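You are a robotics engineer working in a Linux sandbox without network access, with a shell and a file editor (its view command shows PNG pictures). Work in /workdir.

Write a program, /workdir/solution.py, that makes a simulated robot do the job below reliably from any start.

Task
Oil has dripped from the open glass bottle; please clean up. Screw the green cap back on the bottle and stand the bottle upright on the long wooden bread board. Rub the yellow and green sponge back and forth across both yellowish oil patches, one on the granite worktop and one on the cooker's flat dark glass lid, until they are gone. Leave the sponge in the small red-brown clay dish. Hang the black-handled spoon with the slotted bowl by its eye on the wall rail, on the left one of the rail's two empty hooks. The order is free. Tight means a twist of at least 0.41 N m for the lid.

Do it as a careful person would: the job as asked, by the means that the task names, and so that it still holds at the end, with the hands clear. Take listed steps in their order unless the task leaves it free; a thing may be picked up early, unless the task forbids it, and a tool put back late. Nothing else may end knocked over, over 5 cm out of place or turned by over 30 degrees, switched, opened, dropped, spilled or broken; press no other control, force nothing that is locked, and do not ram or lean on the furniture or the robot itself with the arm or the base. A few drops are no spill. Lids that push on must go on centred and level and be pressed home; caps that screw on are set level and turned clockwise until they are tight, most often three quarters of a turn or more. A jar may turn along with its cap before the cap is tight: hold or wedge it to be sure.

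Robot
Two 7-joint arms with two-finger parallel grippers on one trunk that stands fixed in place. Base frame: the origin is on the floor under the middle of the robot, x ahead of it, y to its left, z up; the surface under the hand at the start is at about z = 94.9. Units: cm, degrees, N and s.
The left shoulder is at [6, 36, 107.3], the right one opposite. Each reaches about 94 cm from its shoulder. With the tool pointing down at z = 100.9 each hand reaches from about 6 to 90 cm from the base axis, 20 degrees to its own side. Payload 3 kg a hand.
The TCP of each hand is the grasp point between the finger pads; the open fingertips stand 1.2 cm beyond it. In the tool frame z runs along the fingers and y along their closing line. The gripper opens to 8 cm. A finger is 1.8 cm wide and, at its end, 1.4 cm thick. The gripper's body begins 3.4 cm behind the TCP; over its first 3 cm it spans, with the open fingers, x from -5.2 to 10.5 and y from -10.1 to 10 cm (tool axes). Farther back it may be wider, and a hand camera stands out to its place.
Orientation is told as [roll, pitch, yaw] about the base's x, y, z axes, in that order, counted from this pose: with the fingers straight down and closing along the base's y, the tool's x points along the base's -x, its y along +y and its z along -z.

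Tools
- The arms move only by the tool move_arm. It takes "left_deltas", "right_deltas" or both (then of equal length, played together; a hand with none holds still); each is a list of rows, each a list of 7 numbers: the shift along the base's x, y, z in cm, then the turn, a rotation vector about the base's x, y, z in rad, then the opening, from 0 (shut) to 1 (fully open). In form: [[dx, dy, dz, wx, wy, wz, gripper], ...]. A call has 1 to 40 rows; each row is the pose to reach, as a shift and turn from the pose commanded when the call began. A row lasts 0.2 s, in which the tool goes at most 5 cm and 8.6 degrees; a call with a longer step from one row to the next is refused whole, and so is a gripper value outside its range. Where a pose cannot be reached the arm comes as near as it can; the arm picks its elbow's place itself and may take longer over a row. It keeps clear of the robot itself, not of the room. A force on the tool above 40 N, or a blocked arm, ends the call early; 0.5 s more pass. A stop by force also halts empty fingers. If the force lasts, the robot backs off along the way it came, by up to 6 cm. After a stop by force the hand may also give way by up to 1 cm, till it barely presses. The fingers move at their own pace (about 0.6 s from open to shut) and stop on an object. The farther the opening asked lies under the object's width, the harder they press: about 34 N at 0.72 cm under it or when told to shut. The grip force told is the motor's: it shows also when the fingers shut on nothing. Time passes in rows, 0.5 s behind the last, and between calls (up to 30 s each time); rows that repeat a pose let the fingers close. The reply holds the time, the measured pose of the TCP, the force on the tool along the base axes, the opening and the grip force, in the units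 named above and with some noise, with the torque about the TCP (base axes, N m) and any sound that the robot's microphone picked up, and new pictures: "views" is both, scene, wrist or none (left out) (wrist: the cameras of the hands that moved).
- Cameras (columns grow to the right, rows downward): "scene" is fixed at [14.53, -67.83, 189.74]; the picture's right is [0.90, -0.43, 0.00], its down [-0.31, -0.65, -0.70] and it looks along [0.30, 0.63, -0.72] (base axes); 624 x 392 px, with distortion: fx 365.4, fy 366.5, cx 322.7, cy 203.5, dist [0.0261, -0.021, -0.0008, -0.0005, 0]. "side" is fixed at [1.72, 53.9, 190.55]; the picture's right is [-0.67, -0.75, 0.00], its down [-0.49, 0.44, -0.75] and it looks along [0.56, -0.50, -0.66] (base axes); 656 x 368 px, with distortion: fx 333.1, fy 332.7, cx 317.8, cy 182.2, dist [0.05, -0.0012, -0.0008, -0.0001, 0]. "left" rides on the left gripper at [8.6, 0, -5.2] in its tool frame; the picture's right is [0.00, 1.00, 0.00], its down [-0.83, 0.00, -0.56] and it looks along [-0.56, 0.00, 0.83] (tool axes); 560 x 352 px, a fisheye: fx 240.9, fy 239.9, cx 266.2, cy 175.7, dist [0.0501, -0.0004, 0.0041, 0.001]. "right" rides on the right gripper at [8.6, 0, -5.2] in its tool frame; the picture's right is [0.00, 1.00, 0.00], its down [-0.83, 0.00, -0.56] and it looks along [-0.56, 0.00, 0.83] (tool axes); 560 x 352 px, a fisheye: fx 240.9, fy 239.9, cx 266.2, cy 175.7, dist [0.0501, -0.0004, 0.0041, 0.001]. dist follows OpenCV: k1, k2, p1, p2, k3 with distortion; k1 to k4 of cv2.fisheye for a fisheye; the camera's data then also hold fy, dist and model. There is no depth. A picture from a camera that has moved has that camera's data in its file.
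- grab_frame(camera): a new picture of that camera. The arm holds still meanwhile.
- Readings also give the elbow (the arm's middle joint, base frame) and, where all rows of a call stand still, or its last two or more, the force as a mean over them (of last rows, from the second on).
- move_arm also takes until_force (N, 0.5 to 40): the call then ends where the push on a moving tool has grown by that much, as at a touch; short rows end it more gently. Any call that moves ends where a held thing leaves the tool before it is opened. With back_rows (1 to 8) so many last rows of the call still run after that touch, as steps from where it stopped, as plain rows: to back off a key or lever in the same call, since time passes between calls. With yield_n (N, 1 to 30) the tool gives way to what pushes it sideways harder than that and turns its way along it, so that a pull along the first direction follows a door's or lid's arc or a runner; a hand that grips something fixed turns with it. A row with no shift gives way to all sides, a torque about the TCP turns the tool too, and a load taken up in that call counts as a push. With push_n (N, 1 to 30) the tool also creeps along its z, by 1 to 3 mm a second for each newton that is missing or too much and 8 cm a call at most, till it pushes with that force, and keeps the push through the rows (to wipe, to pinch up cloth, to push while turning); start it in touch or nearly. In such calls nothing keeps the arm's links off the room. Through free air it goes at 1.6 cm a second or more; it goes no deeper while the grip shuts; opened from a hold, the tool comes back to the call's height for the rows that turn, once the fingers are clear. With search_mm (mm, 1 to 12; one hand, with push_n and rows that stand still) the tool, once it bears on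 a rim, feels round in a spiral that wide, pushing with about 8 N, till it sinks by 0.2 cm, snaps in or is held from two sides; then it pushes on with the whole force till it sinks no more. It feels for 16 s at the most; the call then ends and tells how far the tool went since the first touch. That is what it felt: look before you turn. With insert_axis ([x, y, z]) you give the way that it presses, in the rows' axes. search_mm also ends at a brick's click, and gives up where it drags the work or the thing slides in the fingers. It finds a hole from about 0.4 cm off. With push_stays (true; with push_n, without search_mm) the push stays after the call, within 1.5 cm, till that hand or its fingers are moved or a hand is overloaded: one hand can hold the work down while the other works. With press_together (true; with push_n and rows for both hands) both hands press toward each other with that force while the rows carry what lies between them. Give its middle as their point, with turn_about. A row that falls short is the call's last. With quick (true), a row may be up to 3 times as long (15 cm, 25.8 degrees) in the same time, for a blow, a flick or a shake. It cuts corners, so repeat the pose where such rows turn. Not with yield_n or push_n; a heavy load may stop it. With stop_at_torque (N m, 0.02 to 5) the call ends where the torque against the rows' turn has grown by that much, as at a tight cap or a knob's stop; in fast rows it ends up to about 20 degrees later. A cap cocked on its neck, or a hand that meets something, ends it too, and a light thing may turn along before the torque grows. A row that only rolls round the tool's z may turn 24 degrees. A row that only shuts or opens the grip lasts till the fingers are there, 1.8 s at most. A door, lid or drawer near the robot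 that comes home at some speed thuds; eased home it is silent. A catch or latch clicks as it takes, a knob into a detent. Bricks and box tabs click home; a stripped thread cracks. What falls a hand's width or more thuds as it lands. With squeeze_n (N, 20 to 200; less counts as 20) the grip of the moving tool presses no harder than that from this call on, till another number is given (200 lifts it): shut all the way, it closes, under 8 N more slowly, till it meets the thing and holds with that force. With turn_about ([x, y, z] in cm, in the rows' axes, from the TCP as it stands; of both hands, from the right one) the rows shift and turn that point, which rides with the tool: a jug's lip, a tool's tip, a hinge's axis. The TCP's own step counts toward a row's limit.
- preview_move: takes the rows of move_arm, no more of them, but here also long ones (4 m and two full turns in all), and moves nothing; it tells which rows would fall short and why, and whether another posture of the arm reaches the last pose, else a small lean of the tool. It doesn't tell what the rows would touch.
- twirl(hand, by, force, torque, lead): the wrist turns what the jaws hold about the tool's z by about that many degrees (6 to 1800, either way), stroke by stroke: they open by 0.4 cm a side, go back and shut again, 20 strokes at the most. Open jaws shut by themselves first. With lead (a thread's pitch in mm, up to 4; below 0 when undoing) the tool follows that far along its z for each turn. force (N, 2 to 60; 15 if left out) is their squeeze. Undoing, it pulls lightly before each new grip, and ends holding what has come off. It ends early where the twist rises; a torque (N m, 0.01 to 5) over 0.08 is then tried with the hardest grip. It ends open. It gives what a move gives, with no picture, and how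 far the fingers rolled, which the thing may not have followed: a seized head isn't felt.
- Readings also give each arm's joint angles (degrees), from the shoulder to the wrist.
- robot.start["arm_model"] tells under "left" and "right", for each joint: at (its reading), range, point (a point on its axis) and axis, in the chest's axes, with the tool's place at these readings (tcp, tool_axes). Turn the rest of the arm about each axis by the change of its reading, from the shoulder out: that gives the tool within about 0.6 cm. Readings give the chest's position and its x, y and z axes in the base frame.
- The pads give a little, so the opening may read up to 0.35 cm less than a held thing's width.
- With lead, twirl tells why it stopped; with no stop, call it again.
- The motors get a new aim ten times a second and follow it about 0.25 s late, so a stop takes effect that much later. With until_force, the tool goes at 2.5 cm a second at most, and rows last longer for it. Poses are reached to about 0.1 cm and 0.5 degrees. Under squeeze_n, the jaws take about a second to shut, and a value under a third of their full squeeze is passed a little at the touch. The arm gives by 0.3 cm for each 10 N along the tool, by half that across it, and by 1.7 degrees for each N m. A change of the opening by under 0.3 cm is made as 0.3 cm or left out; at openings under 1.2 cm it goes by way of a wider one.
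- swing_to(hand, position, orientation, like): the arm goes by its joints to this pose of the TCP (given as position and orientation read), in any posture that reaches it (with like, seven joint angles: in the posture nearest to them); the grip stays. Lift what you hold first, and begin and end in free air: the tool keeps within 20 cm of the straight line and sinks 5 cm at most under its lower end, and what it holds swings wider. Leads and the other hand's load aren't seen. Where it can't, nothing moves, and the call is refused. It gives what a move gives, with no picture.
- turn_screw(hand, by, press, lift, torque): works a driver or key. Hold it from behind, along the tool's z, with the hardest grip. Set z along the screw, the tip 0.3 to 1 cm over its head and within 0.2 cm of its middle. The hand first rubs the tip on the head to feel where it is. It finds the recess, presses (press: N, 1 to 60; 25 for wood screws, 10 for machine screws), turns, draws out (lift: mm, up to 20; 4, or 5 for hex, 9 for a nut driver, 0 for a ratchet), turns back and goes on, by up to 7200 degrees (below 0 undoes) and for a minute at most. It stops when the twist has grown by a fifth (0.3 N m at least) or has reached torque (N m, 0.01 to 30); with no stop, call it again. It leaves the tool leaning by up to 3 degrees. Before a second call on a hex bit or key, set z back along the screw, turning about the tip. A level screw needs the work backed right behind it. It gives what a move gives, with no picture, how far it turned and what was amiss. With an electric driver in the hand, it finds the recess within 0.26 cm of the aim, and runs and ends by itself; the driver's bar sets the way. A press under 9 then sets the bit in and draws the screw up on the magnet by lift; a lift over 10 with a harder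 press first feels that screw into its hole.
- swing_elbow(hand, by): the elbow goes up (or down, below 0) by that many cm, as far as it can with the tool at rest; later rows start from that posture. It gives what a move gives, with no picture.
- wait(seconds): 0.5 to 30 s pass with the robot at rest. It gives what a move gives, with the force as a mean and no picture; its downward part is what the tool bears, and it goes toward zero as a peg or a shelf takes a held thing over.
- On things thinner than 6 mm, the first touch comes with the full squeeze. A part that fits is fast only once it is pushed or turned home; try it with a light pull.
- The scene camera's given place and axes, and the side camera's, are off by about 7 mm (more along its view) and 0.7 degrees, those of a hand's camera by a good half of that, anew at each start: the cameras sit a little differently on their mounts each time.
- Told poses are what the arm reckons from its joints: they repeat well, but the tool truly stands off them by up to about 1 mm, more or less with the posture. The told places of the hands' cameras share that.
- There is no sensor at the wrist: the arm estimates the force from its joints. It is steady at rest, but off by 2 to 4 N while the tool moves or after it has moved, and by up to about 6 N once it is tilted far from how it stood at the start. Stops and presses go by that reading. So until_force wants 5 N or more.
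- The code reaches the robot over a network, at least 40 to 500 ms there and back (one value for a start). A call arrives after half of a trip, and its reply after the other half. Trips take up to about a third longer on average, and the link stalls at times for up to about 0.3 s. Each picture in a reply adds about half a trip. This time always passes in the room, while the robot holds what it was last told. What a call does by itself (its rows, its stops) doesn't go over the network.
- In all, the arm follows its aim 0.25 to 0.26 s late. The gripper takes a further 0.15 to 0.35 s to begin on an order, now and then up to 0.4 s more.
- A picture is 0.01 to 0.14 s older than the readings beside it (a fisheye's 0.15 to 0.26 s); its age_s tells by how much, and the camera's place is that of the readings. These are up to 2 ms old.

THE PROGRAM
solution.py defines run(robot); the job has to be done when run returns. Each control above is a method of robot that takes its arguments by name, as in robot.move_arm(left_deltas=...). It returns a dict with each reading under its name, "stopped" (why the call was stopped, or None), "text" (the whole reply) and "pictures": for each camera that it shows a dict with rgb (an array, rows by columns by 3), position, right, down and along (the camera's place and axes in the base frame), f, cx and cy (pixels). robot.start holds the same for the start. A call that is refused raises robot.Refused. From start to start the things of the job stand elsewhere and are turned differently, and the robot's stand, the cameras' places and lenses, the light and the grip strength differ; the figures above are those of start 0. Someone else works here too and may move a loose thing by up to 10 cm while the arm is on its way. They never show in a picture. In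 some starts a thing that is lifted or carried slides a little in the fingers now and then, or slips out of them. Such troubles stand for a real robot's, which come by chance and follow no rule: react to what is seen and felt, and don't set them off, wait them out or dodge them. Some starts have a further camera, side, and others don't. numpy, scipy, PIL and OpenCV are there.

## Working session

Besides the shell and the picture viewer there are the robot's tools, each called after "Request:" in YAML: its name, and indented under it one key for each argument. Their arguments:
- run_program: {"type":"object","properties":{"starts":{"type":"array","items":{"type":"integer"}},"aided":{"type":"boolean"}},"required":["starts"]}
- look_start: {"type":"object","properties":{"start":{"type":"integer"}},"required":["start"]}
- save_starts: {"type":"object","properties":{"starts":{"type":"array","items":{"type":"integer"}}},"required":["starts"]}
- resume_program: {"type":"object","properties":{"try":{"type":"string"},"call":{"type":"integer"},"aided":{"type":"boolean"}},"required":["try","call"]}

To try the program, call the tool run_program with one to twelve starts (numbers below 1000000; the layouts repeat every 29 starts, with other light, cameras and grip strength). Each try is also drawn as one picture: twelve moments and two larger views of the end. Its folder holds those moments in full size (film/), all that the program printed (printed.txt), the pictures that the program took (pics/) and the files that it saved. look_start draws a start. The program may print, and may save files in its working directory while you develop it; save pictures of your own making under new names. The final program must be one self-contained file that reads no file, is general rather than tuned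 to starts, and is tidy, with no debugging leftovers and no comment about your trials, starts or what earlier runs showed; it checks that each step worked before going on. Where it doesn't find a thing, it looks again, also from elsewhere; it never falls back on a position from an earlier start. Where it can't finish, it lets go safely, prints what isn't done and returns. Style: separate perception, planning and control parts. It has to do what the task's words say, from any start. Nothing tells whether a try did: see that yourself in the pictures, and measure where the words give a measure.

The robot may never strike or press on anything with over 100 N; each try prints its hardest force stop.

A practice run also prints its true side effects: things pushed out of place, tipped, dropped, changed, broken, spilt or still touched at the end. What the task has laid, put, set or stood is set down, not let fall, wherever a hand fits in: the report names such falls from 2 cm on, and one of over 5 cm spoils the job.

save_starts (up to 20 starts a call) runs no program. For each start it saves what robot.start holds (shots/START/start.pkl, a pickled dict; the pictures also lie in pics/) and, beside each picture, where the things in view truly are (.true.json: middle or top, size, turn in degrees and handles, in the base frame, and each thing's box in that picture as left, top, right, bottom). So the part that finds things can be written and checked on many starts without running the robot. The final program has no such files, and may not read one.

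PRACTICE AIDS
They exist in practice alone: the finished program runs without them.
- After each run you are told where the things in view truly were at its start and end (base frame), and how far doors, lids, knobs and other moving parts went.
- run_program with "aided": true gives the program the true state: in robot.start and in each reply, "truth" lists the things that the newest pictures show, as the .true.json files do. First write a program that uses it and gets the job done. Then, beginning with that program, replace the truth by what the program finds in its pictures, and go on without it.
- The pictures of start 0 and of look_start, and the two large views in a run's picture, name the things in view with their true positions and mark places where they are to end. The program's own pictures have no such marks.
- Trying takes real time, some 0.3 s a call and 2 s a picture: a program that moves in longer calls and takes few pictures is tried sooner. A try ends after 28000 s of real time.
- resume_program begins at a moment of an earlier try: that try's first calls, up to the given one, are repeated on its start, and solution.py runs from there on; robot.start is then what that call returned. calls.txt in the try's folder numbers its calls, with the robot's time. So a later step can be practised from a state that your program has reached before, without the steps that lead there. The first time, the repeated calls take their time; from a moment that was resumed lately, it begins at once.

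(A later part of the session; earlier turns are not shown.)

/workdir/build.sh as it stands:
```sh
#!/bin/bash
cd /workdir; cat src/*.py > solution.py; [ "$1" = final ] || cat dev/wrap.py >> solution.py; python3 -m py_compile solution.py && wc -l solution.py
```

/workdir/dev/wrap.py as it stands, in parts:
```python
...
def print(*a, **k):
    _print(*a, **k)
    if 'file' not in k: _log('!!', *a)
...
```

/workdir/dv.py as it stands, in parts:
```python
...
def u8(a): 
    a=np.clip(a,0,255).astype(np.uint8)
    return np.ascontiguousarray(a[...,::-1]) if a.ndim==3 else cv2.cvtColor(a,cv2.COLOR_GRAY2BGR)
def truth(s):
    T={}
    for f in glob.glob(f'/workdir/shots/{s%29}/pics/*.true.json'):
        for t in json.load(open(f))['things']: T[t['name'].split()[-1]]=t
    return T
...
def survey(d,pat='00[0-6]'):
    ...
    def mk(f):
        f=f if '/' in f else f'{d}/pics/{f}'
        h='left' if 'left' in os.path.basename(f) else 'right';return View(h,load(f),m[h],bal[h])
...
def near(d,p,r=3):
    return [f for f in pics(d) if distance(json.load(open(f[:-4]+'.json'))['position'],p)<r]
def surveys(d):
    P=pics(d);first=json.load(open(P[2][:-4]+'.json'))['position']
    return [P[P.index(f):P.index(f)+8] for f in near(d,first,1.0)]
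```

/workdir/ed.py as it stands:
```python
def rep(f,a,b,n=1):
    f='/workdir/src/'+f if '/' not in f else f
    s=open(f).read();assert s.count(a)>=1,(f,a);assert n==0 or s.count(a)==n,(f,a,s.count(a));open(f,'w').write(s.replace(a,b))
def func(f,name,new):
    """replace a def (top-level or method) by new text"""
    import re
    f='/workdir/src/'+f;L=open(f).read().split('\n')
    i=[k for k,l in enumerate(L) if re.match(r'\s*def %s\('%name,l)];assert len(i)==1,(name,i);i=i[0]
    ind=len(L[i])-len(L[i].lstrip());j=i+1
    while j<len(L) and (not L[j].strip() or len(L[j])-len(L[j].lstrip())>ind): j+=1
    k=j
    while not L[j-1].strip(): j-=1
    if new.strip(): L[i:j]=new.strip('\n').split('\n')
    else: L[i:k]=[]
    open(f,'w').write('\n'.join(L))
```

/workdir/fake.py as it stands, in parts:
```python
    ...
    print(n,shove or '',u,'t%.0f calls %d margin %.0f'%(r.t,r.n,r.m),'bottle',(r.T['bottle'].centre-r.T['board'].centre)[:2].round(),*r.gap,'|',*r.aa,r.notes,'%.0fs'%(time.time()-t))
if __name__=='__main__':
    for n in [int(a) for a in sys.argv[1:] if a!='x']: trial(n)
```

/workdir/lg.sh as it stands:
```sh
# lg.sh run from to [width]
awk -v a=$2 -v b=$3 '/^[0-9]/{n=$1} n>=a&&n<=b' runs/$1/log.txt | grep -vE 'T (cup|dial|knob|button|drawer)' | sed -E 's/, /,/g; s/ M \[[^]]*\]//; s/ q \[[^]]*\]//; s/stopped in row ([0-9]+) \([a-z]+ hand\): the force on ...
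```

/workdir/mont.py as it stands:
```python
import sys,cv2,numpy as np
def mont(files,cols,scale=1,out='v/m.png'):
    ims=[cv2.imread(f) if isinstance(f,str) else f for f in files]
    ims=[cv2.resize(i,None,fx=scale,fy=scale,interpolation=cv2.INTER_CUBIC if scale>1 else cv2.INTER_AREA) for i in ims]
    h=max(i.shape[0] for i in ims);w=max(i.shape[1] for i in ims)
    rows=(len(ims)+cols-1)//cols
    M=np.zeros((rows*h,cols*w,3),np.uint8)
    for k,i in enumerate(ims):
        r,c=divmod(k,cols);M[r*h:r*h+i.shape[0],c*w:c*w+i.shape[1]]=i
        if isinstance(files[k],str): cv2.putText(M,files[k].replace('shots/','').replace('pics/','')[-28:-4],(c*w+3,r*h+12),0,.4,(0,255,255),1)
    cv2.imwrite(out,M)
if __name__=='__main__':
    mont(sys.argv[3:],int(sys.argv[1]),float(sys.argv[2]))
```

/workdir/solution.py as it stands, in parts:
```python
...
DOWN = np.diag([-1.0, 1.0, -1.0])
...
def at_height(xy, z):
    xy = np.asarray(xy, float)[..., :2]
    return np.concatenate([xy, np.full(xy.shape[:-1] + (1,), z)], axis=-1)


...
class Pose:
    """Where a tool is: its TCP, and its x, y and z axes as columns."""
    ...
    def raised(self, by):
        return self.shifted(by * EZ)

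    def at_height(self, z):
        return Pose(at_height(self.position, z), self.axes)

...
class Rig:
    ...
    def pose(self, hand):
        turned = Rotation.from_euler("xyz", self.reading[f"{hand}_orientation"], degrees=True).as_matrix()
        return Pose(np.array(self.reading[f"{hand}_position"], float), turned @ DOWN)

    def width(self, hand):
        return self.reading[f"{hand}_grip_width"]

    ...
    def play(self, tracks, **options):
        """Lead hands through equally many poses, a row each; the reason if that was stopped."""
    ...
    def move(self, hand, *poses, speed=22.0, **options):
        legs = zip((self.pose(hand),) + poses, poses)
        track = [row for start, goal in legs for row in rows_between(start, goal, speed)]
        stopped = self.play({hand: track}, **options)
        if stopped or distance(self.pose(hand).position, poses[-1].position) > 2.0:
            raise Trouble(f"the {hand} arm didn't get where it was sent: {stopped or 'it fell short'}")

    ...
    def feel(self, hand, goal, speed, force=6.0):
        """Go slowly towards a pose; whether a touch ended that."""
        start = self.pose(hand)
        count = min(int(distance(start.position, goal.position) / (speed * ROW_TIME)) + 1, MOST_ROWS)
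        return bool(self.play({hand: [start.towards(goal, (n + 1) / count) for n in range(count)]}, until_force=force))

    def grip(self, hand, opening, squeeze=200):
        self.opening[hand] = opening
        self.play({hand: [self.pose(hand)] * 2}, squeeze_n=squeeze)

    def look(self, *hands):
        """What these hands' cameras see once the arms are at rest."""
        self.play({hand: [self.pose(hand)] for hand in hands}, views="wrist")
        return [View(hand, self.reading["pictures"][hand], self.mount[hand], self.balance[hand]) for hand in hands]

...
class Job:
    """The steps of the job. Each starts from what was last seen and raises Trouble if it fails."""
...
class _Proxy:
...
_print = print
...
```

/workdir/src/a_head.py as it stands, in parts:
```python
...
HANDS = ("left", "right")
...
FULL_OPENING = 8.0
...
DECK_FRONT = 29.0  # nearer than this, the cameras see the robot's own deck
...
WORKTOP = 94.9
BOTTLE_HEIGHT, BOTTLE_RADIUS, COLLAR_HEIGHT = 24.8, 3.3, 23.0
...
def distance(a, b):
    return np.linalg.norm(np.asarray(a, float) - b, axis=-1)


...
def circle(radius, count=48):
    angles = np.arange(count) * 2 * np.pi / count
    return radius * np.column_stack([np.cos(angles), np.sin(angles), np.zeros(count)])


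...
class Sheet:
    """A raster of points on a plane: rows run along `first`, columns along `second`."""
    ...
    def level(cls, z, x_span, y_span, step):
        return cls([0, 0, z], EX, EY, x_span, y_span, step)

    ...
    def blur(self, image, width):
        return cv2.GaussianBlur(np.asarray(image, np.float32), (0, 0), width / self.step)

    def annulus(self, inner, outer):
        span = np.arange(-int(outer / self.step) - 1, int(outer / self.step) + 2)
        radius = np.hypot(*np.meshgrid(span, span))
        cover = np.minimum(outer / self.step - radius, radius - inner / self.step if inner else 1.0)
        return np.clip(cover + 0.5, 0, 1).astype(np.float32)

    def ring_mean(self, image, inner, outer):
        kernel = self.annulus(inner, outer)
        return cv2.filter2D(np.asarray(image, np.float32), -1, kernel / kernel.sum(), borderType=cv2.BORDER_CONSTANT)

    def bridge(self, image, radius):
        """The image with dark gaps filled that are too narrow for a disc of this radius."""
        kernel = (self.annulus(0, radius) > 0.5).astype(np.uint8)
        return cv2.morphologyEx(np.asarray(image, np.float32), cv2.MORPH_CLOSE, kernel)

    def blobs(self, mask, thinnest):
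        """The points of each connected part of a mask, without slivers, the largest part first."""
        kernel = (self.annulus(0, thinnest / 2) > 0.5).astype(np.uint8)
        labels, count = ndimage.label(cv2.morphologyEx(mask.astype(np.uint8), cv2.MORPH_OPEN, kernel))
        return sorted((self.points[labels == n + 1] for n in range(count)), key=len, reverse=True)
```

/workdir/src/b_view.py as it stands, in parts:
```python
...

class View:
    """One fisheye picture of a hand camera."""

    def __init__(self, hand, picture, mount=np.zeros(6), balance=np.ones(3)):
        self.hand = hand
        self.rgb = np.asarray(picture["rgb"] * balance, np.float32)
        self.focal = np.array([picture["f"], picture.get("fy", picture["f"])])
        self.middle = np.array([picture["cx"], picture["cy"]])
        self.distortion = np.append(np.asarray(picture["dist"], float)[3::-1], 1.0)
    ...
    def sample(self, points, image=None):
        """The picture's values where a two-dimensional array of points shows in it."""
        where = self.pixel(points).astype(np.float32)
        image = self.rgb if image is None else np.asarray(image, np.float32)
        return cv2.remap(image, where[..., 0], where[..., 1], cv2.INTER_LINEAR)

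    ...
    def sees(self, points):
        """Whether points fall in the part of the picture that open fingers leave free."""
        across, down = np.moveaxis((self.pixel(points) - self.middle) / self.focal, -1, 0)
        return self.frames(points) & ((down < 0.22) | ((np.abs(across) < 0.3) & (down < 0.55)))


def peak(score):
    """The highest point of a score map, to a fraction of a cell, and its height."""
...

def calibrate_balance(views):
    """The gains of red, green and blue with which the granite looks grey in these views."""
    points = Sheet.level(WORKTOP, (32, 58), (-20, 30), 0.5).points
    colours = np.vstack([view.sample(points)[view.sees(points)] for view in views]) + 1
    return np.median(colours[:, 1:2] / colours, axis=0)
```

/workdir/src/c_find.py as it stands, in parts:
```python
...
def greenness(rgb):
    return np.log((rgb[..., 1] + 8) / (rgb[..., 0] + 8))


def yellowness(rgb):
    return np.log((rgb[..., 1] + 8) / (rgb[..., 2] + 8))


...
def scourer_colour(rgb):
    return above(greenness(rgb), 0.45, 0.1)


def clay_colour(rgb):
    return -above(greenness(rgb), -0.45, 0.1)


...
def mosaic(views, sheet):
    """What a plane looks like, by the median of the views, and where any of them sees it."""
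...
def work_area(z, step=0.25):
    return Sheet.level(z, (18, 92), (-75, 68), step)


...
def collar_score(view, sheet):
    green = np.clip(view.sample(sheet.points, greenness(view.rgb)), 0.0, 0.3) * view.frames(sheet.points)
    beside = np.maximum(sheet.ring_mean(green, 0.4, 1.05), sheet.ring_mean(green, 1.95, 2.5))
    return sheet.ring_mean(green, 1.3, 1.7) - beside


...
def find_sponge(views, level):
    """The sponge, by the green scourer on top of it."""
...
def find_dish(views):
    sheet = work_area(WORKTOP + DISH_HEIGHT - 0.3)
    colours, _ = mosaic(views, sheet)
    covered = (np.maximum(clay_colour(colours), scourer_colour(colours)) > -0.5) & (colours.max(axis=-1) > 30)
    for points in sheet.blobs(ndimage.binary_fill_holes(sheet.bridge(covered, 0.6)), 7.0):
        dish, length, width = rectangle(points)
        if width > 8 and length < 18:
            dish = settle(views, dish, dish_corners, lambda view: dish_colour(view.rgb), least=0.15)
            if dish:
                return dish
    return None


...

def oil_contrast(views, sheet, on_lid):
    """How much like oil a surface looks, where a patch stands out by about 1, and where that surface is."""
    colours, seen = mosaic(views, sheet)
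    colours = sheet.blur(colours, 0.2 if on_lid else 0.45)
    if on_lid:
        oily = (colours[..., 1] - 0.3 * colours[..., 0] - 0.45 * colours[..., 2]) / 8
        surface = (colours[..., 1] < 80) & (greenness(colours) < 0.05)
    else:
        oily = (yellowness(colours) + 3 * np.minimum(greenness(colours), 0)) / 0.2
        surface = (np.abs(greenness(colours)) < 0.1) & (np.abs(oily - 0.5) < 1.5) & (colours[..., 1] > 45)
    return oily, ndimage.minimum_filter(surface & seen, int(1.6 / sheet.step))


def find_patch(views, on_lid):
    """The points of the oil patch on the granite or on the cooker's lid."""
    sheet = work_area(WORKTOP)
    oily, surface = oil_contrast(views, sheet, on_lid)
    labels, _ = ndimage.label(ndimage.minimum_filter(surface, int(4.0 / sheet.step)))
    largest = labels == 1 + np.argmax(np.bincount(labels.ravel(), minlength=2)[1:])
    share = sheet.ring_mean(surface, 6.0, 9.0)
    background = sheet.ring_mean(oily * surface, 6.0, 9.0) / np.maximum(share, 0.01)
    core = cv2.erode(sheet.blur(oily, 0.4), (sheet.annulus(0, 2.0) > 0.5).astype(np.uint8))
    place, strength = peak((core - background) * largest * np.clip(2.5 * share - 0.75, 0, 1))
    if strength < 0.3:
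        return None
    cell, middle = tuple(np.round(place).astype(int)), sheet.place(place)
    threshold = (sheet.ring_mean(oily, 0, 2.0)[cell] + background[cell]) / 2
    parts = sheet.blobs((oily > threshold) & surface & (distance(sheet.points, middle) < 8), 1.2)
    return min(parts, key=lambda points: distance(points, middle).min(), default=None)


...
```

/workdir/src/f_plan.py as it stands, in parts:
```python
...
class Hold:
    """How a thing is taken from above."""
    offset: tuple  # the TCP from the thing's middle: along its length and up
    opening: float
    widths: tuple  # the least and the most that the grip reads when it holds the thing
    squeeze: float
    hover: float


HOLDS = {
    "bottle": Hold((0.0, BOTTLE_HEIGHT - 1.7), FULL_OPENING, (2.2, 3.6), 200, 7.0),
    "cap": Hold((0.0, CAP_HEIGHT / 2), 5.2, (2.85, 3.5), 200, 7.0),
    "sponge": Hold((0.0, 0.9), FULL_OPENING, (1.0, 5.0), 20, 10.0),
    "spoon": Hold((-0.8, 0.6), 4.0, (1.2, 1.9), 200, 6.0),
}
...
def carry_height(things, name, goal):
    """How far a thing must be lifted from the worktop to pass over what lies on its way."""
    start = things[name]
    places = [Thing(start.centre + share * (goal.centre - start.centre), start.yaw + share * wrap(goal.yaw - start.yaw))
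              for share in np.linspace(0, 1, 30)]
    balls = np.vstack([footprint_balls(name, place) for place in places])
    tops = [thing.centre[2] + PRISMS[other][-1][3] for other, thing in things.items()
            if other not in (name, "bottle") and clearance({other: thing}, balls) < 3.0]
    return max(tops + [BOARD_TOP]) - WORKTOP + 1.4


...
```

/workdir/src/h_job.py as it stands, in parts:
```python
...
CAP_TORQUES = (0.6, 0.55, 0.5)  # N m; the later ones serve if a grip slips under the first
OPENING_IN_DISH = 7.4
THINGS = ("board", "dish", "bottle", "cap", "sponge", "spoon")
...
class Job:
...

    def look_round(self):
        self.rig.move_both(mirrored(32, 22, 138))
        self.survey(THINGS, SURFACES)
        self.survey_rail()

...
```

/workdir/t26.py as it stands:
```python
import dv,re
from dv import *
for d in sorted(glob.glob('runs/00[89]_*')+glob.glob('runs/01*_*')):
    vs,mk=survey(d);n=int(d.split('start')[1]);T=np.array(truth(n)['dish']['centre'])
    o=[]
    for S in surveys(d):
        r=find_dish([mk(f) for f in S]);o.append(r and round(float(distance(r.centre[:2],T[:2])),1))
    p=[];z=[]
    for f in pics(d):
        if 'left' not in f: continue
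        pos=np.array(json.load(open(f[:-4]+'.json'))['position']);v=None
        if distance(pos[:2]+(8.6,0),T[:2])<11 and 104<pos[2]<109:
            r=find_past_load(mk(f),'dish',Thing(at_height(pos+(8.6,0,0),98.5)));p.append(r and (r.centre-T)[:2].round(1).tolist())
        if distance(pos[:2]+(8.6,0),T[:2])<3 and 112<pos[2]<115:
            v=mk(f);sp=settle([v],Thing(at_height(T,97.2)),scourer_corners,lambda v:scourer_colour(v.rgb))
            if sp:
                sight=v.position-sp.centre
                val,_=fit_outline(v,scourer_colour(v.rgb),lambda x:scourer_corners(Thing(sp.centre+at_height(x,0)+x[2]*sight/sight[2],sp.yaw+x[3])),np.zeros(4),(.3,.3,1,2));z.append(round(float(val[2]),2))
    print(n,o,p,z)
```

View /workdir/v/m.png

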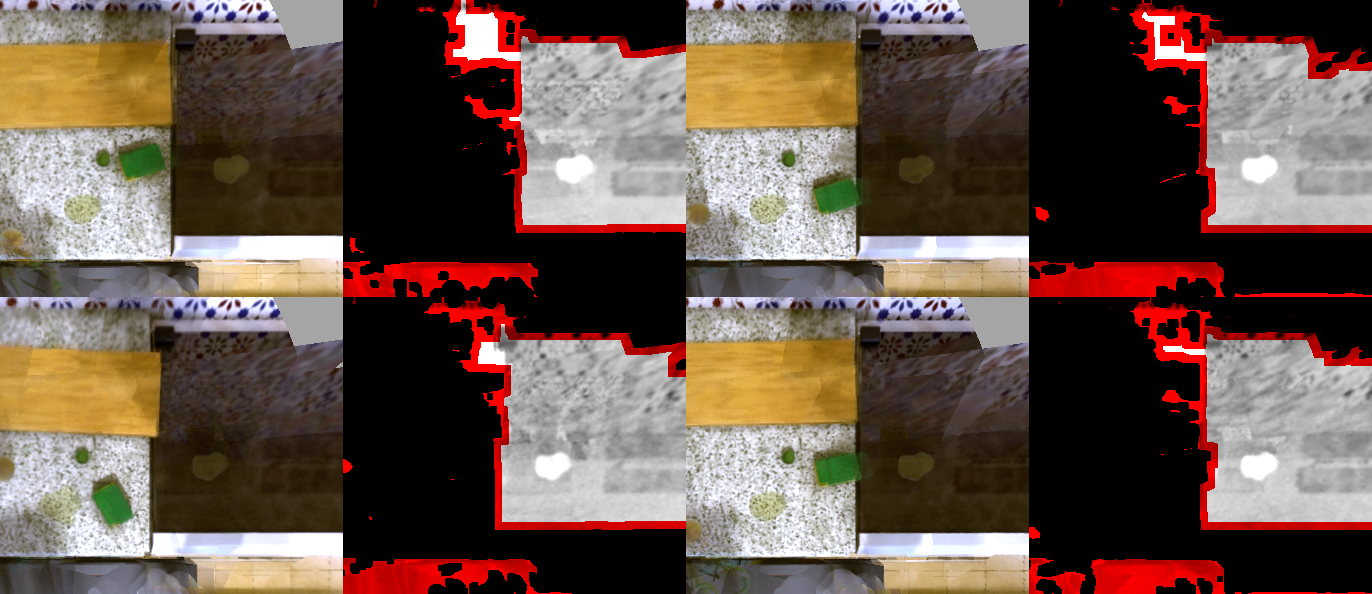

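```bash
cd /workdir && awk '/^[0-9]/{n=$1} /^!!/{print n": "$0}' runs/012_start22122/log.txt | head -3; bash lg.sh 012_start22122 104 165 150 | grep -v "survey/\|plan_sponge\|park/\|get_ready"
```

```text
112: !! Trouble: the sponge isn't in the left hand as it should be.
141: !! Trouble: the fingers met something on their way round the sponge.
168: !! Trouble: the fingers met something on their way round the sponge.
 = find_dish (([58.04,35.11,98.5]),-90.3) 0.3s
 = find_sponge (([39.29,-20.9 , 96.5]),0.3) 0.3s
 = oil_left 0.36503196 0.1s
 = oil_left 0.14215119 0.1s
107 t304.1 fetch/take/hover_over/go/move L [39.29,-20.93,107.31] [-0.2,0.3,0.2] F [-1.1,0.5,3.0] w 7.96 0.1 
108 t304.8 fetch/take/hover_over/look_again/look L [39.28,-20.98,107.39] [-0.3,0.3,0.2] F [-0.6,0.2,1.9] w 7.96 0.0 
 = find_sponge (([39.31,-20.83, 96.5]),-0.1) 0.1s
109 t306.8 fetch/take/move L [39.3,-20.81,100.35] [0.2,0.1,-0.3] F [-1.6,-0.3,2.2] w 7.96 0.1 
110 t308.6 fetch/take/feel L [39.31,-20.79,97.48] [0.0,-0.3,0.2] F [-0.7,-1.8,2.3] w 7.96 0.0 
111 t313.1 fetch/take/grip L [39.32,-20.87,97.58] [-0.2,-0.5,0.2] F [-2.3,-1.3,5.4] w 2.78 12.4 
112 t319.3 carry_onto/carry/move L [58.05,35.19,102.52] [0.0,0.1,-0.1] F [-1.9,-0.9,1.3] w 0.4 18.2 
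!! Trouble: the sponge isn't in the left hand as it should be.
113 t320.1 let_go/go/move R [37.99,-56.97,126.96] [0.2,0.2,0.0] F [-0.7,-1.9,-0.1] w 8.0 0.0 
114 t322.7 let_go/feel L [58.05,35.06,98.99] [0.1,0.1,-0.1] F [-2.2,-2.1,4.3] w 0.4 17.2 TOUCH10
115 t324.4 let_go/grip L [58.07,35.09,98.98] [0.2,-0.2,-0.2] F [-2.3,-3.3,4.8] w 4.88 0.1 
116 t328.2 let_go/go/move L [33.94,42.12,120.8] [-0.1,0.3,0.2] F [-1.1,-1.2,1.9] w 4.9 0.1 
 = find_dish None 0.3s
 = find_sponge (([57.65,38.48,97.2]),-2.1) 0.3s
 = find_dish None 0.5s
138 t368.8 fetch/take/hover_over/go/move L [57.64,38.49,108.01] [-0.2,0.1,-1.7] F [-1.9,-0.8,2.0] w 7.4 0.1 
139 t369.6 fetch/take/hover_over/look_again/look L [57.63,38.49,108.02] [-0.1,0.0,-1.7] F [-0.3,-1.3,0.9] w 7.4 0.1 
 = find_sponge (([57.6 ,38.77,97.2]),-2.4) 0.1s
140 t371.5 fetch/take/move L [57.62,38.76,101.11] [-0.1,0.1,-2.6] F [-1.6,-0.4,2.1] w 7.4 0.1 
141 t373.1 fetch/take/feel L [57.66,38.77,99.95] [0.2,0.0,-2.6] F [-1.5,-1.5,2.8] w 7.4 0.1 TOUCH5
!! Trouble: the fingers met something on their way round the sponge.
142 t376.7 let_go/go/move L [33.87,42.0,121.01] [-0.2,-0.4,-0.4] F [-1.7,-1.6,3.1] w 7.4 0.0 
143 t377.5 let_go/go/move R [37.96,-56.98,126.97] [0.2,-0.1,0.2] F [-0.7,0.1,-0.5] w 8.0 0.1 
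 = find_dish None 0.3s
 = find_sponge (([57.67,38.52,97.2]),-2.3) 0.3s
 = find_dish None 0.6s
165 t417.9 fetch/take/hover_over/go/move L [57.62,38.57,108.09] [-0.3,0.1,-2.3] F [-2.9,-1.6,2.7] w 7.4 0.1 
```

```bash
cd /workdir && cat > t29.py <<'EOF'
import dv
from dv import *
d='runs/012_start22122';vs,mk=survey(d);S=surveys(d);ims=[]
for k in (1,2):
    sheet=Sheet.level(98.5,(40,80),(15,65),0.125);ims.append(u8(mosaic([mk(f) for f in S[k]],sheet)[0]*1.3)[::-1,::-1].copy())
f=near(d,(57.63-8.6,38.8,113.2),1.0)[0];ims.append(cv2.resize(u8(mk(f).rgb*1.3)[:,60:500],ims[0].shape[1::-1]))
mont(ims,3,1.0)
EOF
python3 t29.py
```

```text
(no output)
```

View /workdir/v/m.png

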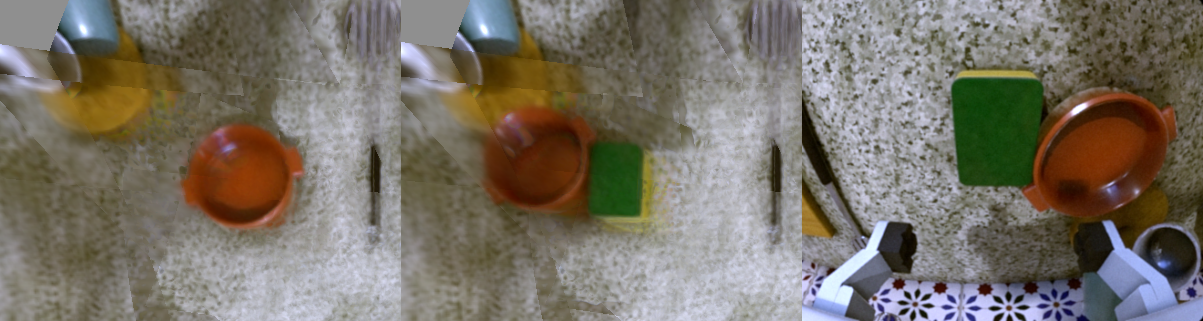

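```bash
cd /workdir && cat > dev/t_sponge.py <<'EOF'
def run(robot):
    j = Job(_Proxy(robot)); r = j.rig; h = 'left'
    def sp():
        r.look(h); t = [t for t in r.reading['truth'] if t['name'] == 'sponge'][0]; return np.array(t['centre'], float)
    for off, sq in ((0.9, 20), (0.4, 20), (0.4, 200), (0.05, 20), (1.4, 20)):
        c = sp(); g = Pose(at_height(c, 96.5 + off), DOWN)
        r.opening[h] = 8.0
        r.move(h, g.raised(6), g.raised(3)); r.feel(h, g, 2.5, force=9); r.grip(h, 0.0, sq)
        out = [(r.width(h), r.reading['left_force'][2])]
        for k in range(5):
            try: r.move(h, r.pose(h).at_height(g.position[2] + 4), Pose(np.array([39, -18 + 30 * (k % 2 == 0), g.position[2] + 4]), DOWN), speed=14)
            except Trouble as e: out.append(str(e)[-60:])
            d = sp() - r.pose(h).position; out.append((r.width(h), round(float(d[1]), 1), round(float(d[2]), 2)))
        _print(off, sq, r.reading['left_grasp_force'], out)
        r.move(h, r.pose(h).raised(-2)); r.feel(h, r.pose(h).raised(-3), 1.5); z = r.pose(h).position[2]
        r.play({h: [r.pose(h)] * 6}, push_n=7); _print('   touch', z, 'pressed', r.pose(h).position[2])
        r.grip(h, 8.0); r.move(h, r.pose(h).raised(10))
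EOF
./build.sh && (echo; cat dev/t_sponge.py) >> solution.py; grep -h "eye_in_hand\|cap_in_hand" runs/012_start22122/log.txt runs/010_start10025/log.txt runs/012_start21066/log.txt
```

```text
1659 solution.py
    = cap_in_hand [0.   0.12 1.66]  0.0s
    = cap_in_hand [-0.02  0.09  1.66]  0.0s
    = eye_in_hand [6.85 0.07 0.41]  0.1s
    = cap_in_hand [0.21 0.1  1.57]  0.0s
    = cap_in_hand [0.05 0.06 1.57]  0.0s
    = eye_in_hand [6.37 0.11 0.47]  0.1s
    = cap_in_hand [0.18 0.13 1.67]  0.0s
    = cap_in_hand [0.08 0.14 1.67]  0.0s
    = eye_in_hand [6.39 0.07 0.44]  0.1s
```

Request:
resume_program:
  try: "012_start22122"
  call: 108
  aided: true

```text
start 22122: the program ran to its end; ended at 495 s after 95 calls; force stops 0; side effects: none; picture: runs/013_start22122/film.png
truly, at the start (base frame, cm): screw-top oil bottle middle [37.8, 9.2, 107.3], turned -127.0 degrees; long bread board middle [65.8, -10.6, 95.7], turned -89.0 degrees; sponge middle [31.3, -26.2, 96.5]; small clay dish middle [58.0, 34.9, 96.8], turned 106.0 degrees; slotted spoon middle [66.6, 18.0, 95.7], turned -90.0 degrees; tool rail hook 6 top [84.8, -13.0, 137.1], turned -90.0 degrees
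truly, at the end (base frame, cm): screw-top oil bottle middle [64.5, -1.0, 108.9], turned -160.0 degrees; long bread board middle [65.8, -10.6, 95.7], turned -89.0 degrees; sponge middle [38.2, 17.2, 96.5]; small clay dish middle [58.0, 34.9, 96.8], turned 106.0 degrees; slotted spoon middle [66.6, 18.0, 95.7], turned -90.0 degrees; tool rail hook 6 top [84.8, -13.0, 137.1], turned -90.0 degrees; lid middle [64.5, -1.0, 120.9], turned 3.0 degrees; cooker glass lid middle [49.2, -77.5, 94.0], turned to -0.0 degrees (shut 0.0, open 90.0)
truly, parts that move: microwave time dial turns from 0 (shut) to 330 (open) degrees: -0 at the start, -0 to -0 on the way, -0 at the end; microwave stop button slides from 0 (shut) to 3 (open) mm: -0 at the start, -0 to -0 on the way, -0 at the end; microwave start button slides from 0 (shut) to 3 (open) mm: -0 at the start, -0 to -0 on the way, -0 at the end; top green drawer slides from 0 (shut) to 390 (open) mm: 0 at the start, 0 to 0 on the way, 0 at the end; oven dial turns from 0 (shut) to 240 (open) degrees: 0 at the start, 0 to 0 on the way, 0 at the end; cooker glass lid turns from 0 (shut) to 90 (open) degrees: -0 at the start, -0 to -0 on the way, -0 at the end; front left burner knob turns from 0 (shut) to 180 (open) degrees: 0 at the start, 0 to 0 on the way, 0 at the end; back left burner knob turns from 0 (shut) to 180 (open) degrees: 0 at the start, 0 to 0 on the way, 0 at the end
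0.9 20 17.2 [(2.78, 5.6), (2.2, -0.0, -1.62), (2.2, -0.0, -1.51), (2.2, -0.0, -1.59), (2.2, -0.1, -1.53), (2.2, 0.0, -1.56)]
   touch 97.82 pressed 97.66
0.4 20 17.6 [(2.78, 2.4), (2.42, -0.1, -0.5), (2.42, 0.0, -0.43), (2.42, -0.1, -0.43), (2.42, -0.1, -0.41), (2.42, -0.0, -0.41)]
   touch 96.78 pressed 96.69
0.4 200 39.8 [(1.64, 2.2), (1.64, -0.0, -0.33), (1.64, -0.1, -0.33), (1.64, 0.0, -0.35), (1.64, 0.0, -0.33), (1.64, -0.0, -0.37)]
   touch 96.75 pressed 96.67
0.05 20 17.0 [(2.84, 3.8), (2.4, -0.0, 0.09), (2.4, -0.1, 0.04), (2.4, -0.0, 0.04), (2.4, -0.0, 0.08), (2.4, 0.0, 0.06)]
   touch 96.46 pressed 96.41
1.4 20 0.0 [(2.34, 7.4), 'ng left the tool; the commanded pose is now the measured one', (0.0, 1.8, -5.2), (0.0, 31.8, -5.39), (0.0, 1.8, -5.41), (0.0, 31.8, -5.37), (0.0, 1.8, -5.42)]
   touch 98.89 pressed 98.84
```

```bash
cd /workdir && python3 - <<'EOF'
from ed import *
rep('f_plan.py','''    hover: float

''','''    hover: float  # the height of the close look before the grip
    headroom: float = 1.4  # between the carried thing and what it passes over

''')
rep('f_plan.py','Hold((0.0, 0.9), FULL_OPENING, (1.0, 5.0), 20, 10.0)','Hold((0.0, 0.3), FULL_OPENING, (1.0, 5.0), 20, 10.5, 2.0)')
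rep('f_plan.py','- WORKTOP + 1.4','- WORKTOP + HOLDS[name].headroom')
rep('h_job.py','OPENING_IN_DISH = 7.4','OPENING_IN_DISH = 6.9')
rep('c_find.py','''    covered = (np.maximum(clay_colour(colours), scourer_colour(colours)) > -0.5) & (colours.max(axis=-1) > 30)
    for points in sheet.blobs(ndimage.binary_fill_holes(sheet.bridge(covered, 0.6)), 7.0):''','''    clay = (clay_colour(colours) > -0.5) & (colours.max(axis=-1) > 30)
    for points in sheet.blobs(ndimage.binary_fill_holes(sheet.bridge(clay, 3.0)), 7.0):''')
EOF
python3 t26.py | cut -c1-110 | awk '{printf "%s | ", $0} NR%2==0{print ""}'
cat > t30.py <<'EOF'
import dv
from dv import *
for d in sorted(glob.glob('runs/00[89]_*')+glob.glob('runs/01[02]_*')):
    vs,mk=survey(d);n=int(d.split('start')[1]);o=np.array(truth(n)['6']['top'])-[84.8,-13,137.1]
    sheet=work_area(WORKTOP);c,seen=mosaic(vs,sheet);P=sheet.points-at_height(o,0);g=sheet.blur(c,.2)[...,1]
    lid=seen&(P[...,0]>34)&(P[...,0]<79)&(P[...,1]<-35);gr=seen&(P[...,0]>30)&(P[...,0]<83)&(P[...,1]>-30)&(P[...,1]<30)
    col=[np.median(g[:,j][seen[:,j]&(sheet.points[:,j,0]>DECK_FRONT)&(sheet.points[:,j,0]<75)]) for j in range(20,400)];ys=P[0,20:400,1];col=np.array(col)
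    print(n,'lid',np.percentile(g[lid],[50,99]).round(),'oil',np.median(g[distance(P[...,:2],(50,-47))<2]).round(),'gran',np.percentile(g[gr],[5,50]).round(),'cols',col[ys<-34].max().round(),col[ys>-31].min().round(),end=' | ')
EOF
python3 t30.py | sed 's/\. / /g; s/\.\]/]/g; s/\.0//g'
```

```text
1005 [0.2, 0.3, 0.3] [[-0.6, -0.1]] [0.45] | 32 [0.3, 0.4, 0.6] [[-0.4, -0.0]] [0.36] | 
48 [0.1, 0.2] [[-0.4, -0.1]] [0.36] | 64 [0.1, 0.1] [[-0.4, -0.0]] [0.43] | 
2008 [0.3, 0.2, 0.2, 0.1] [[-0.4, 0.0]] [0.24] | 3023 [0.3, 0.3] [[-0.3, -0.0]] [0.28] | 
4011 [0.1, 0.1] [[-0.4, -0.0]] [0.3] | 5010 [0.4, 0.3] [[-0.2, -0.1]] [0.21] | 
6026 [0.1, 0.3] [[-0.4, 0.0]] [0.47] | 7023 [0.2, 0.2] [[-0.4, -0.0]] [0.41] | 
8020 [0.0, 0.1] [[-0.4, 0.2]] [0.43] | 9018 [0.1, 0.1] [[-0.2, 0.1]] [0.48] | 
10007 [0.0, 0.1, 0.0, 0.2] [[-0.2, 0.2], [-0.3, 0.0]] [0.58] | 10016 [0.1, 0.1, 0.2, 0.1] [[-0.3, 0.1]] [0.37] | 
10025 [0.2, 0.3, 0.2, 0.2, 0.2, 0.2] [[-0.2, -0.0]] [0.34] | 10032 [0.2, 0.1, 0.2, 1.7, 1.8, 1.7] [[0.5, 0.2], [-0.5, 0.2]] [0.93, 0.92, 0.99, 0.52] | 
10032 [None] [] [] | 20362 [0.3, 1.3, 1.3, 1.3, None, 1.3, None, 1.3] [[-0.9, 1.2], [-1.8, 0.1], [-1.8, 0.1], [-2.0, 0.0], [-2.0, - | 
20714 [0.1, 0.1] [[-0.4, 0.0]] [0.46] | 20890 [0.2, 0.2] [[-0.3, -0.0]] [0.43] | 
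20978 [0.0, 0.1] [[-0.4, 0.1]] [0.44] | 21066 [0.1, 0.1, 0.0] [[-0.4, 0.1]] [0.27] | 
21154 [0.2, 0.2] [[-0.4, 0.0]] [0.56] | 21242 [0.1, 0.2, 0.2, 0.1, 0.1, 0.2, 0.2, 0.1, 0.1, 0.2, 0.2, 0.1, 0.1, 0.1, 0.2, 0.1, 0.2, 0.3, 0.4, 0.6] []  | 
21330 [0.1, 0.2] [[-0.3, -0.0]] [0.27] | 21594 [0.1, 0.2] [[-0.3, 0.0]] [0.61] | 
21858 [0.0, 0.0] [[-0.3, 0.2]] [0.25] | 22122 [0.2, 0.2, 13.5, 13.3, 13.3, 13.3, 13.4, 13.3] [] [] | 
22298 [0.1, 0.1, 0.1, 0.1, 0.1, 0.1, 0.1, 0.2] [[-0.3, -0.0]] [0.37] | 1005 lid [26 53] oil 39 gran [ 61 105] cols 30 98 | 32 lid [22 48] oil 31 gran [ 66 107] cols 26 80 | 48 lid [27 61] oil 41 gran [ 73 116] cols 34 110 | 64 lid [24 47] oil 37 gran [ 66 106] cols 28 73 | 2008 lid [35 63] oil 47 gran [ 59 119] cols 39 71 | 3023 lid [28 58] oil 37 gran [ 53 110] cols 32 66 | 4011 lid [34 60] oil 44 gran [ 65 114] cols 38 75 | 5010 lid [31 59] oil 40 gran [ 68 111] cols 36 86 | 6026 lid [26 67] oil 36 gran [ 73 112] cols 32 100 | 7023 lid [31 70] oil 40 gran [ 74 119] cols 44 100 | 8020 lid [31 73] oil 42 gran [ 80 124] cols 36 106 | 9018 lid [25 48] oil 37 gran [ 64 104] cols 28 74 | 10007 lid [30 69] oil 42 gran [ 74 117] cols 33 98 | 10016 lid [37 75] oil 46 gran [ 77 125] cols 44 93 | 10025 lid [29 62] oil 40 gran [ 68 111] cols 33 78 | 10032 lid [28 58] oil 38 gran [ 67 111] cols 30 83 | 20362 lid [24 68] oil 36 gran [ 65 108] cols 28 81 | 20714 lid [29 57] oil 40 gran [ 74 117] cols 33 87 | 20890 lid [28 52] oil 41 gran [ 66 107] cols 33 75 | 20978 lid [29 59] oil 39 gran [ 70 117] cols 33 93 | 21066 lid [26 65] oil 39 gran [ 69 112] cols 30 80 | 21154 lid [29 51] oil 41 gran [ 69 111] cols 34 83 | 21242 lid [27 52] oil 33 gran [ 64 104] cols 33 78 | 21330 lid [27 51] oil 37 gran [ 67 110] cols 30 80 | 21594 lid [23 49] oil 34 gran [ 62 100] cols 26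 76 | 21858 lid [28 49] oil 41 gran [ 69 111] cols 30 79 | 22122 lid [30 58] oil 42 gran [ 72 114] cols 35 81 | 22298 lid [27 53] oil 41 gran [ 62 106] cols 31 77 | Traceback (most recent call last):
  File "/workdir/t26.py", line 4, in <module>
    vs,mk=survey(d);n=int(d.split('start')[1]);T=np.array(truth(n)['dish']['centre'])
          ~~~~~~^^^
  File "/workdir/dv.py", line 25, in survey
    vs=[V(f) for f in fs];m=calibrate_mounts(vs) if len(vs)>2 else {h:np.zeros(6) for h in HANDS};bal={h:calibrate_balance([v for v in vs if v.hand==h]) for h in HANDS};pickle.dump((m,bal),open(c,'wb'))
                                                                                                         ~~~~~~~~~~~~~~~~~^^^^^^^^^^^^^^^^^^^^^^^^^^^^^^
  File "/workdir/src/b_view.py", line 113, in calibrate_balance
    colours = np.vstack([view.sample(points)[view.sees(points)] for view in views]) + 1
              ~~~~~~~~~^^^^^^^^^^^^^^^^^^^^^^^^^^^^^^^^^^^^^^^^^^^^^^^^^^^^^^^^^^^^
    return _nx.concatenate(arrs, 0, dtype=dtype, casting=casting)
           ~~~~~~~~~~~~~~~^^^^^^^^^^^^^^^^^^^^^^^^^^^^^^^^^^^^^^^
ValueError: need at least one array to concatenate
```

```bash
cd /workdir && python3 - <<'EOF'
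import dv
from dv import *
L=[]
for d in sorted(glob.glob('runs/00[89]_*')+glob.glob('runs/01[02]_*')):
    vs,mk=survey(d);points = Sheet.level(WORKTOP, (32, 58), (-20, 30), 0.5).points
    L.append([np.median(np.vstack([v.sample(points)[v.sees(points)] for v in vs if v.hand==h])[:,1]) for h in HANDS])
print(np.percentile(L,[0,10,50,90,100]))
from ed import *
func('b_view.py','calibrate_balance','''
def calibrate_balance(views):
    """The gains of red, green and blue with which the granite looks a middling grey in these views."""
    points = Sheet.level(WORKTOP, (32, 58), (-20, 30), 0.5).points
    colours = np.vstack([view.sample(points)[view.sees(points)] for view in views]) + 1
    return np.median(colours[:, 1:2] / colours, axis=0) * GRANITE_GREY / np.median(colours[:, 1])
''')
rep('b_view.py','class View:','GRANITE_GREY = 120.0\n\n\nclass View:')
rep('c_find.py','sheet.bridge(clay, 3.0)','sheet.bridge(clay, 3.8)')
func('c_find.py','oil_contrast','''
def largest_part(mask):
    labels, _ = ndimage.label(mask)
    return labels == 1 + np.argmax(np.bincount(labels.ravel(), minlength=2)[1:])


def surface_area(sheet, colours, seen, on_lid):
    """Where the cooker's lid is, a rectangle of mostly dark rows and columns, or else the worktop beside it."""
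    ahead = seen & (sheet.points[..., 0] > DECK_FRONT)
    dark = ahead & (colours[..., 1] < 0.45 * GRANITE_GREY)
    columns = largest_part(2 * dark.sum(axis=0) > ahead.sum(axis=0))
    rows = largest_part(2 * dark[:, columns].sum(axis=1) > ahead[:, columns].sum(axis=1))
    return rows[:, None] & columns if on_lid else seen & ~columns


def oil_contrast(sheet, colours, area, on_lid):
    """How much like oil an area looks, where a patch stands out by about 1, and where its surface is bare."""
    colours = sheet.blur(colours, 0.2 if on_lid else 0.45)
    if on_lid:
        oily = (colours[..., 1] - 0.3 * colours[..., 0] - 0.45 * colours[..., 2]) / 8
        surface = (colours[..., 1] < 80) & (greenness(colours) < 0.05)
    else:
        oily = (yellowness(colours) + 3 * np.minimum(greenness(colours), 0)) / 0.2
        surface = (np.abs(greenness(colours)) < 0.1) & (np.abs(oily - 0.5) < 1.5) & (colours[..., 1] > 45)
    return oily, ndimage.minimum_filter(surface & area, int(1.6 / sheet.step))


def patch_score(sheet, oily, surface):
    """By how much a small disc at each place is oilier all over than the surface round it, and that level."""
    wide = largest_part(ndimage.minimum_filter(surface, int(4.0 / sheet.step)))
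    share = sheet.ring_mean(surface, 6.0, 9.0)
    background = sheet.ring_mean(oily * surface, 6.0, 9.0) / np.maximum(share, 0.01)
    core = cv2.erode(sheet.blur(oily, 0.4), (sheet.annulus(0, 2.0) > 0.5).astype(np.uint8))
    return (core - background) * wide * np.clip(2.5 * share - 0.75, 0, 1), background
''')
func('c_find.py','find_patch','''
def find_patch(views, on_lid):
    """The points of the oil patch on the granite or on the cooker's lid."""
    sheet = work_area(WORKTOP)
    colours, seen = mosaic(views, sheet)
    oily, surface = oil_contrast(sheet, colours, surface_area(sheet, colours, seen, on_lid), on_lid)
    score, background = patch_score(sheet, oily, surface)
    place, strength = peak(score)
    if strength < 0.3:
        return None
    cell, middle = tuple(np.round(place).astype(int)), sheet.place(place)
    threshold = (sheet.ring_mean(oily, 0, 2.0)[cell] + background[cell]) / 2
    parts = sheet.blobs((oily > threshold) & surface & (distance(sheet.points, middle) < 8), 1.2)
    return min(parts, key=lambda points: distance(points, middle).min(), default=None)
''')
rep('c_find.py','oily, surface = oil_contrast(views, sheet, on_lid)','oily, surface = oil_contrast(sheet, *mosaic(views, sheet), on_lid)')
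EOF
rm v/runs_*cal.pkl
cat > t31.py <<'EOF'
import dv
from dv import *
def perturb(vs,mode):
    rng=np.random.default_rng(0)
    for v in vs:
        x=v.rgb
        if mode[0]=='g': x=120*(np.maximum(x,0)/120)**float(mode[1:])
        if mode[0]=='s': m=x.mean(-1,keepdims=True);x=np.maximum(m+(x-m)*float(mode[1:]),0)
        if mode[0]=='b': x=cv2.GaussianBlur(x,(0,0),float(mode[1:]))
        if mode[0]=='n': x=np.maximum(x+rng.normal(0,float(mode[1:]),x.shape),0)
        if mode[0]=='r': x=x*(float(mode[1:]),1,1)
        v.rgb=x.astype(np.float32)
    return vs
def full(): return [d for d in sorted(glob.glob('runs/0*')) if int(d[5:8])>=8 and int(d[5:8]) not in (11,13) and os.path.exists(d+'/log.txt') and 'look_round' in open(d+'/log.txt').read(3000)]
def row(d,mode):
    vs,mk=survey(d);vs=perturb(vs,mode);n=int(d.split('start')[1]);T=truth(n);o=at_height(np.array(T['6']['top'])-[84.8,-13,137.1],0)
    sheet=work_area(WORKTOP);c,seen=mosaic(vs,sheet);r={};bad=[]
    for lid,p in((False,(40,-10)),(True,(50,-47))):
        s,_=patch_score(sheet,*oil_contrast(sheet,c,surface_area(sheet,c,seen,lid),lid));nr=distance(sheet.points[...,:2]-o[:2],p)<6
        r['lid+' if lid else 'gr+']=s[nr].max();r['lid-' if lid else 'gr-']=s[~nr].max()
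        q=find_patch(vs,lid)
        if q is None: bad.append('patch')
        else: r['lidsize' if lid else 'grsize']=np.abs(np.r_[q.min(0)[:2]-o[:2]-p+(3.4,4.1),q.max(0)[:2]-o[:2]-p-(3.1,4.3)]).max()
    sh=work_area(WORKTOP+COLLAR_HEIGHT,.2);seen=np.array([v.sees(sh.points) for v in vs]);s=(np.array([collar_score(v,sh) for v in vs])*seen).sum(0)/np.maximum(seen.sum(0),3)
    nr=distance(sh.points[...,:2],T['bottle']['centre'][:2])<3;r['bot+']=s[nr].max()*10;r['bot-']=s[~nr].max()*10
    for k,f,t in(('cap',find_cap,o+(52,-15,0)),('sponge',lambda v:find_sponge(v,WORKTOP),T['sponge']['centre']),('dish',find_dish,T['dish']['centre']),('board',find_board,T['board']['centre']),('spoon',find_spoon,np.array(T['spoon']['centre'])-[8.25,0,0])):
        q=f(vs)
        if q is None: bad.append(k)
        else:
            r[k]=distance(q.centre[:2],t[:2])
            if r[k]>1.5 or (k=='spoon' and abs(q.yaw)>8): bad.append(k+'WRONG')
    return n,r,bad
if __name__=='__main__':
  for mode in sys.argv[1:]:
    R=[row(d,mode) for d in full()]
    print(mode,len(R),' '.join('%s %.2f..%.2f(%d)'%(k,min(x),max(x),[n for n,r,b in R if r.get(k)==(min(x) if '+' in k else max(x))][0]) for k in R[0][1] for x in [[r[k] for n,r,b in R if k in r]]),[(n,b) for n,r,b in R if b],flush=True)
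EOF
python3 t31.py x
```

```text
[100.69 107.5  122.78 139.45 158.47]
x 28 gr+ 0.96..1.59(7023) gr- 0.26..0.97(20362) grsize 0.10..1.65(7023) lid+ 0.76..1.19(10016) lid- 0.16..0.32(21330) lidsize 0.10..0.40(1005) bot+ 0.41..1.37(3023) bot- 0.13..0.23(10025) cap 0.01..0.16(22298) sponge 0.02..0.24(10016) dish 0.01..0.40(5010) board 0.01..0.40(3023) spoon 0.09..0.39(21330) []
```

```bash
cd /workdir && cat > t32.py <<'EOF'
from t31 import *
R=[]
for d in full():
    vs,mk=survey(d);n=int(d.split('start')[1]);T=truth(n);o=at_height(np.array(T['6']['top'])-[84.8,-13,137.1],0)
    sheet=work_area(WORKTOP);c,seen=mosaic(vs,sheet);oily,surf=oil_contrast(sheet,c,surface_area(sheet,c,seen,False),False)
    s,_=patch_score(sheet,oily,surf);nr=distance(sheet.points[...,:2]-o[:2],(40,-10))<6
    k=np.unravel_index(np.argmax(s*~nr),s.shape);t=np.unravel_index(np.argmax(s*nr),s.shape)
    col=lambda k:(np.array([sheet.ring_mean(c[...,i],0,2)[k] for i in range(3)]).round().astype(int),np.array([(sheet.ring_mean(c[...,i]*surf,6,9)/sheet.ring_mean(surf,6,9))[k] for i in range(3)]).round().astype(int))
    R.append((s[k]/s[t],n,(sheet.points[k]-o)[:2],s[t],s[k],col(t),col(k),u8(c*1.3),u8(np.clip(oily*110+70,0,255)*surf),k))
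R.sort(key=lambda r:-r[0])
for r in R[:9]: print(r[1],r[2],'%.2f %.2f'%r[3:5],*r[5],'|',*r[6])
ims=[]
for r in R[:4]:
    for im in r[7:9]: cv2.circle(im,(int(r[9][1]),int(r[9][0])),22,(0,0,255));ims.append(im[::-1,::-1][:,40:420].copy())
mont(ims,4,0.9)
EOF
python3 t32.py 2>/dev/null
```

```text
20362 [32.25 48.  ] 1.18 0.97 [116 118  90] [131 131 134] | [71 72 54] [100  99  94]
21242 [72.75 44.5 ] 1.13 0.66 [104 104  80] [124 124 125] | [84 91 74] [90 88 81]
22298 [29.75 22.  ] 1.29 0.73 [117 119  88] [132 133 136] | [66 64 42] [85 83 77]
21594 [75.25 30.75] 0.97 0.53 [109 110  82] [131 132 138] | [81 82 67] [102 101  98]
10007 [66. 44.] 1.30 0.69 [108 109  80] [127 127 129] | [86 90 74] [90 87 78]
10025 [30.25 21.75] 1.26 0.66 [114 115  85] [129 130 132] | [63 61 42] [81 80 74]
5010 [71.5  39.25] 1.18 0.56 [106 106  82] [127 127 131] | [92 98 82] [90 87 78]
32 [36.5 15. ] 1.51 0.71 [95 95 65] [120 120 123] | [70 68 49] [103 102  99]
10032 [38.   44.75] 1.31 0.57 [106 106  77] [122 123 124] | [73 73 58] [84 81 71]
```

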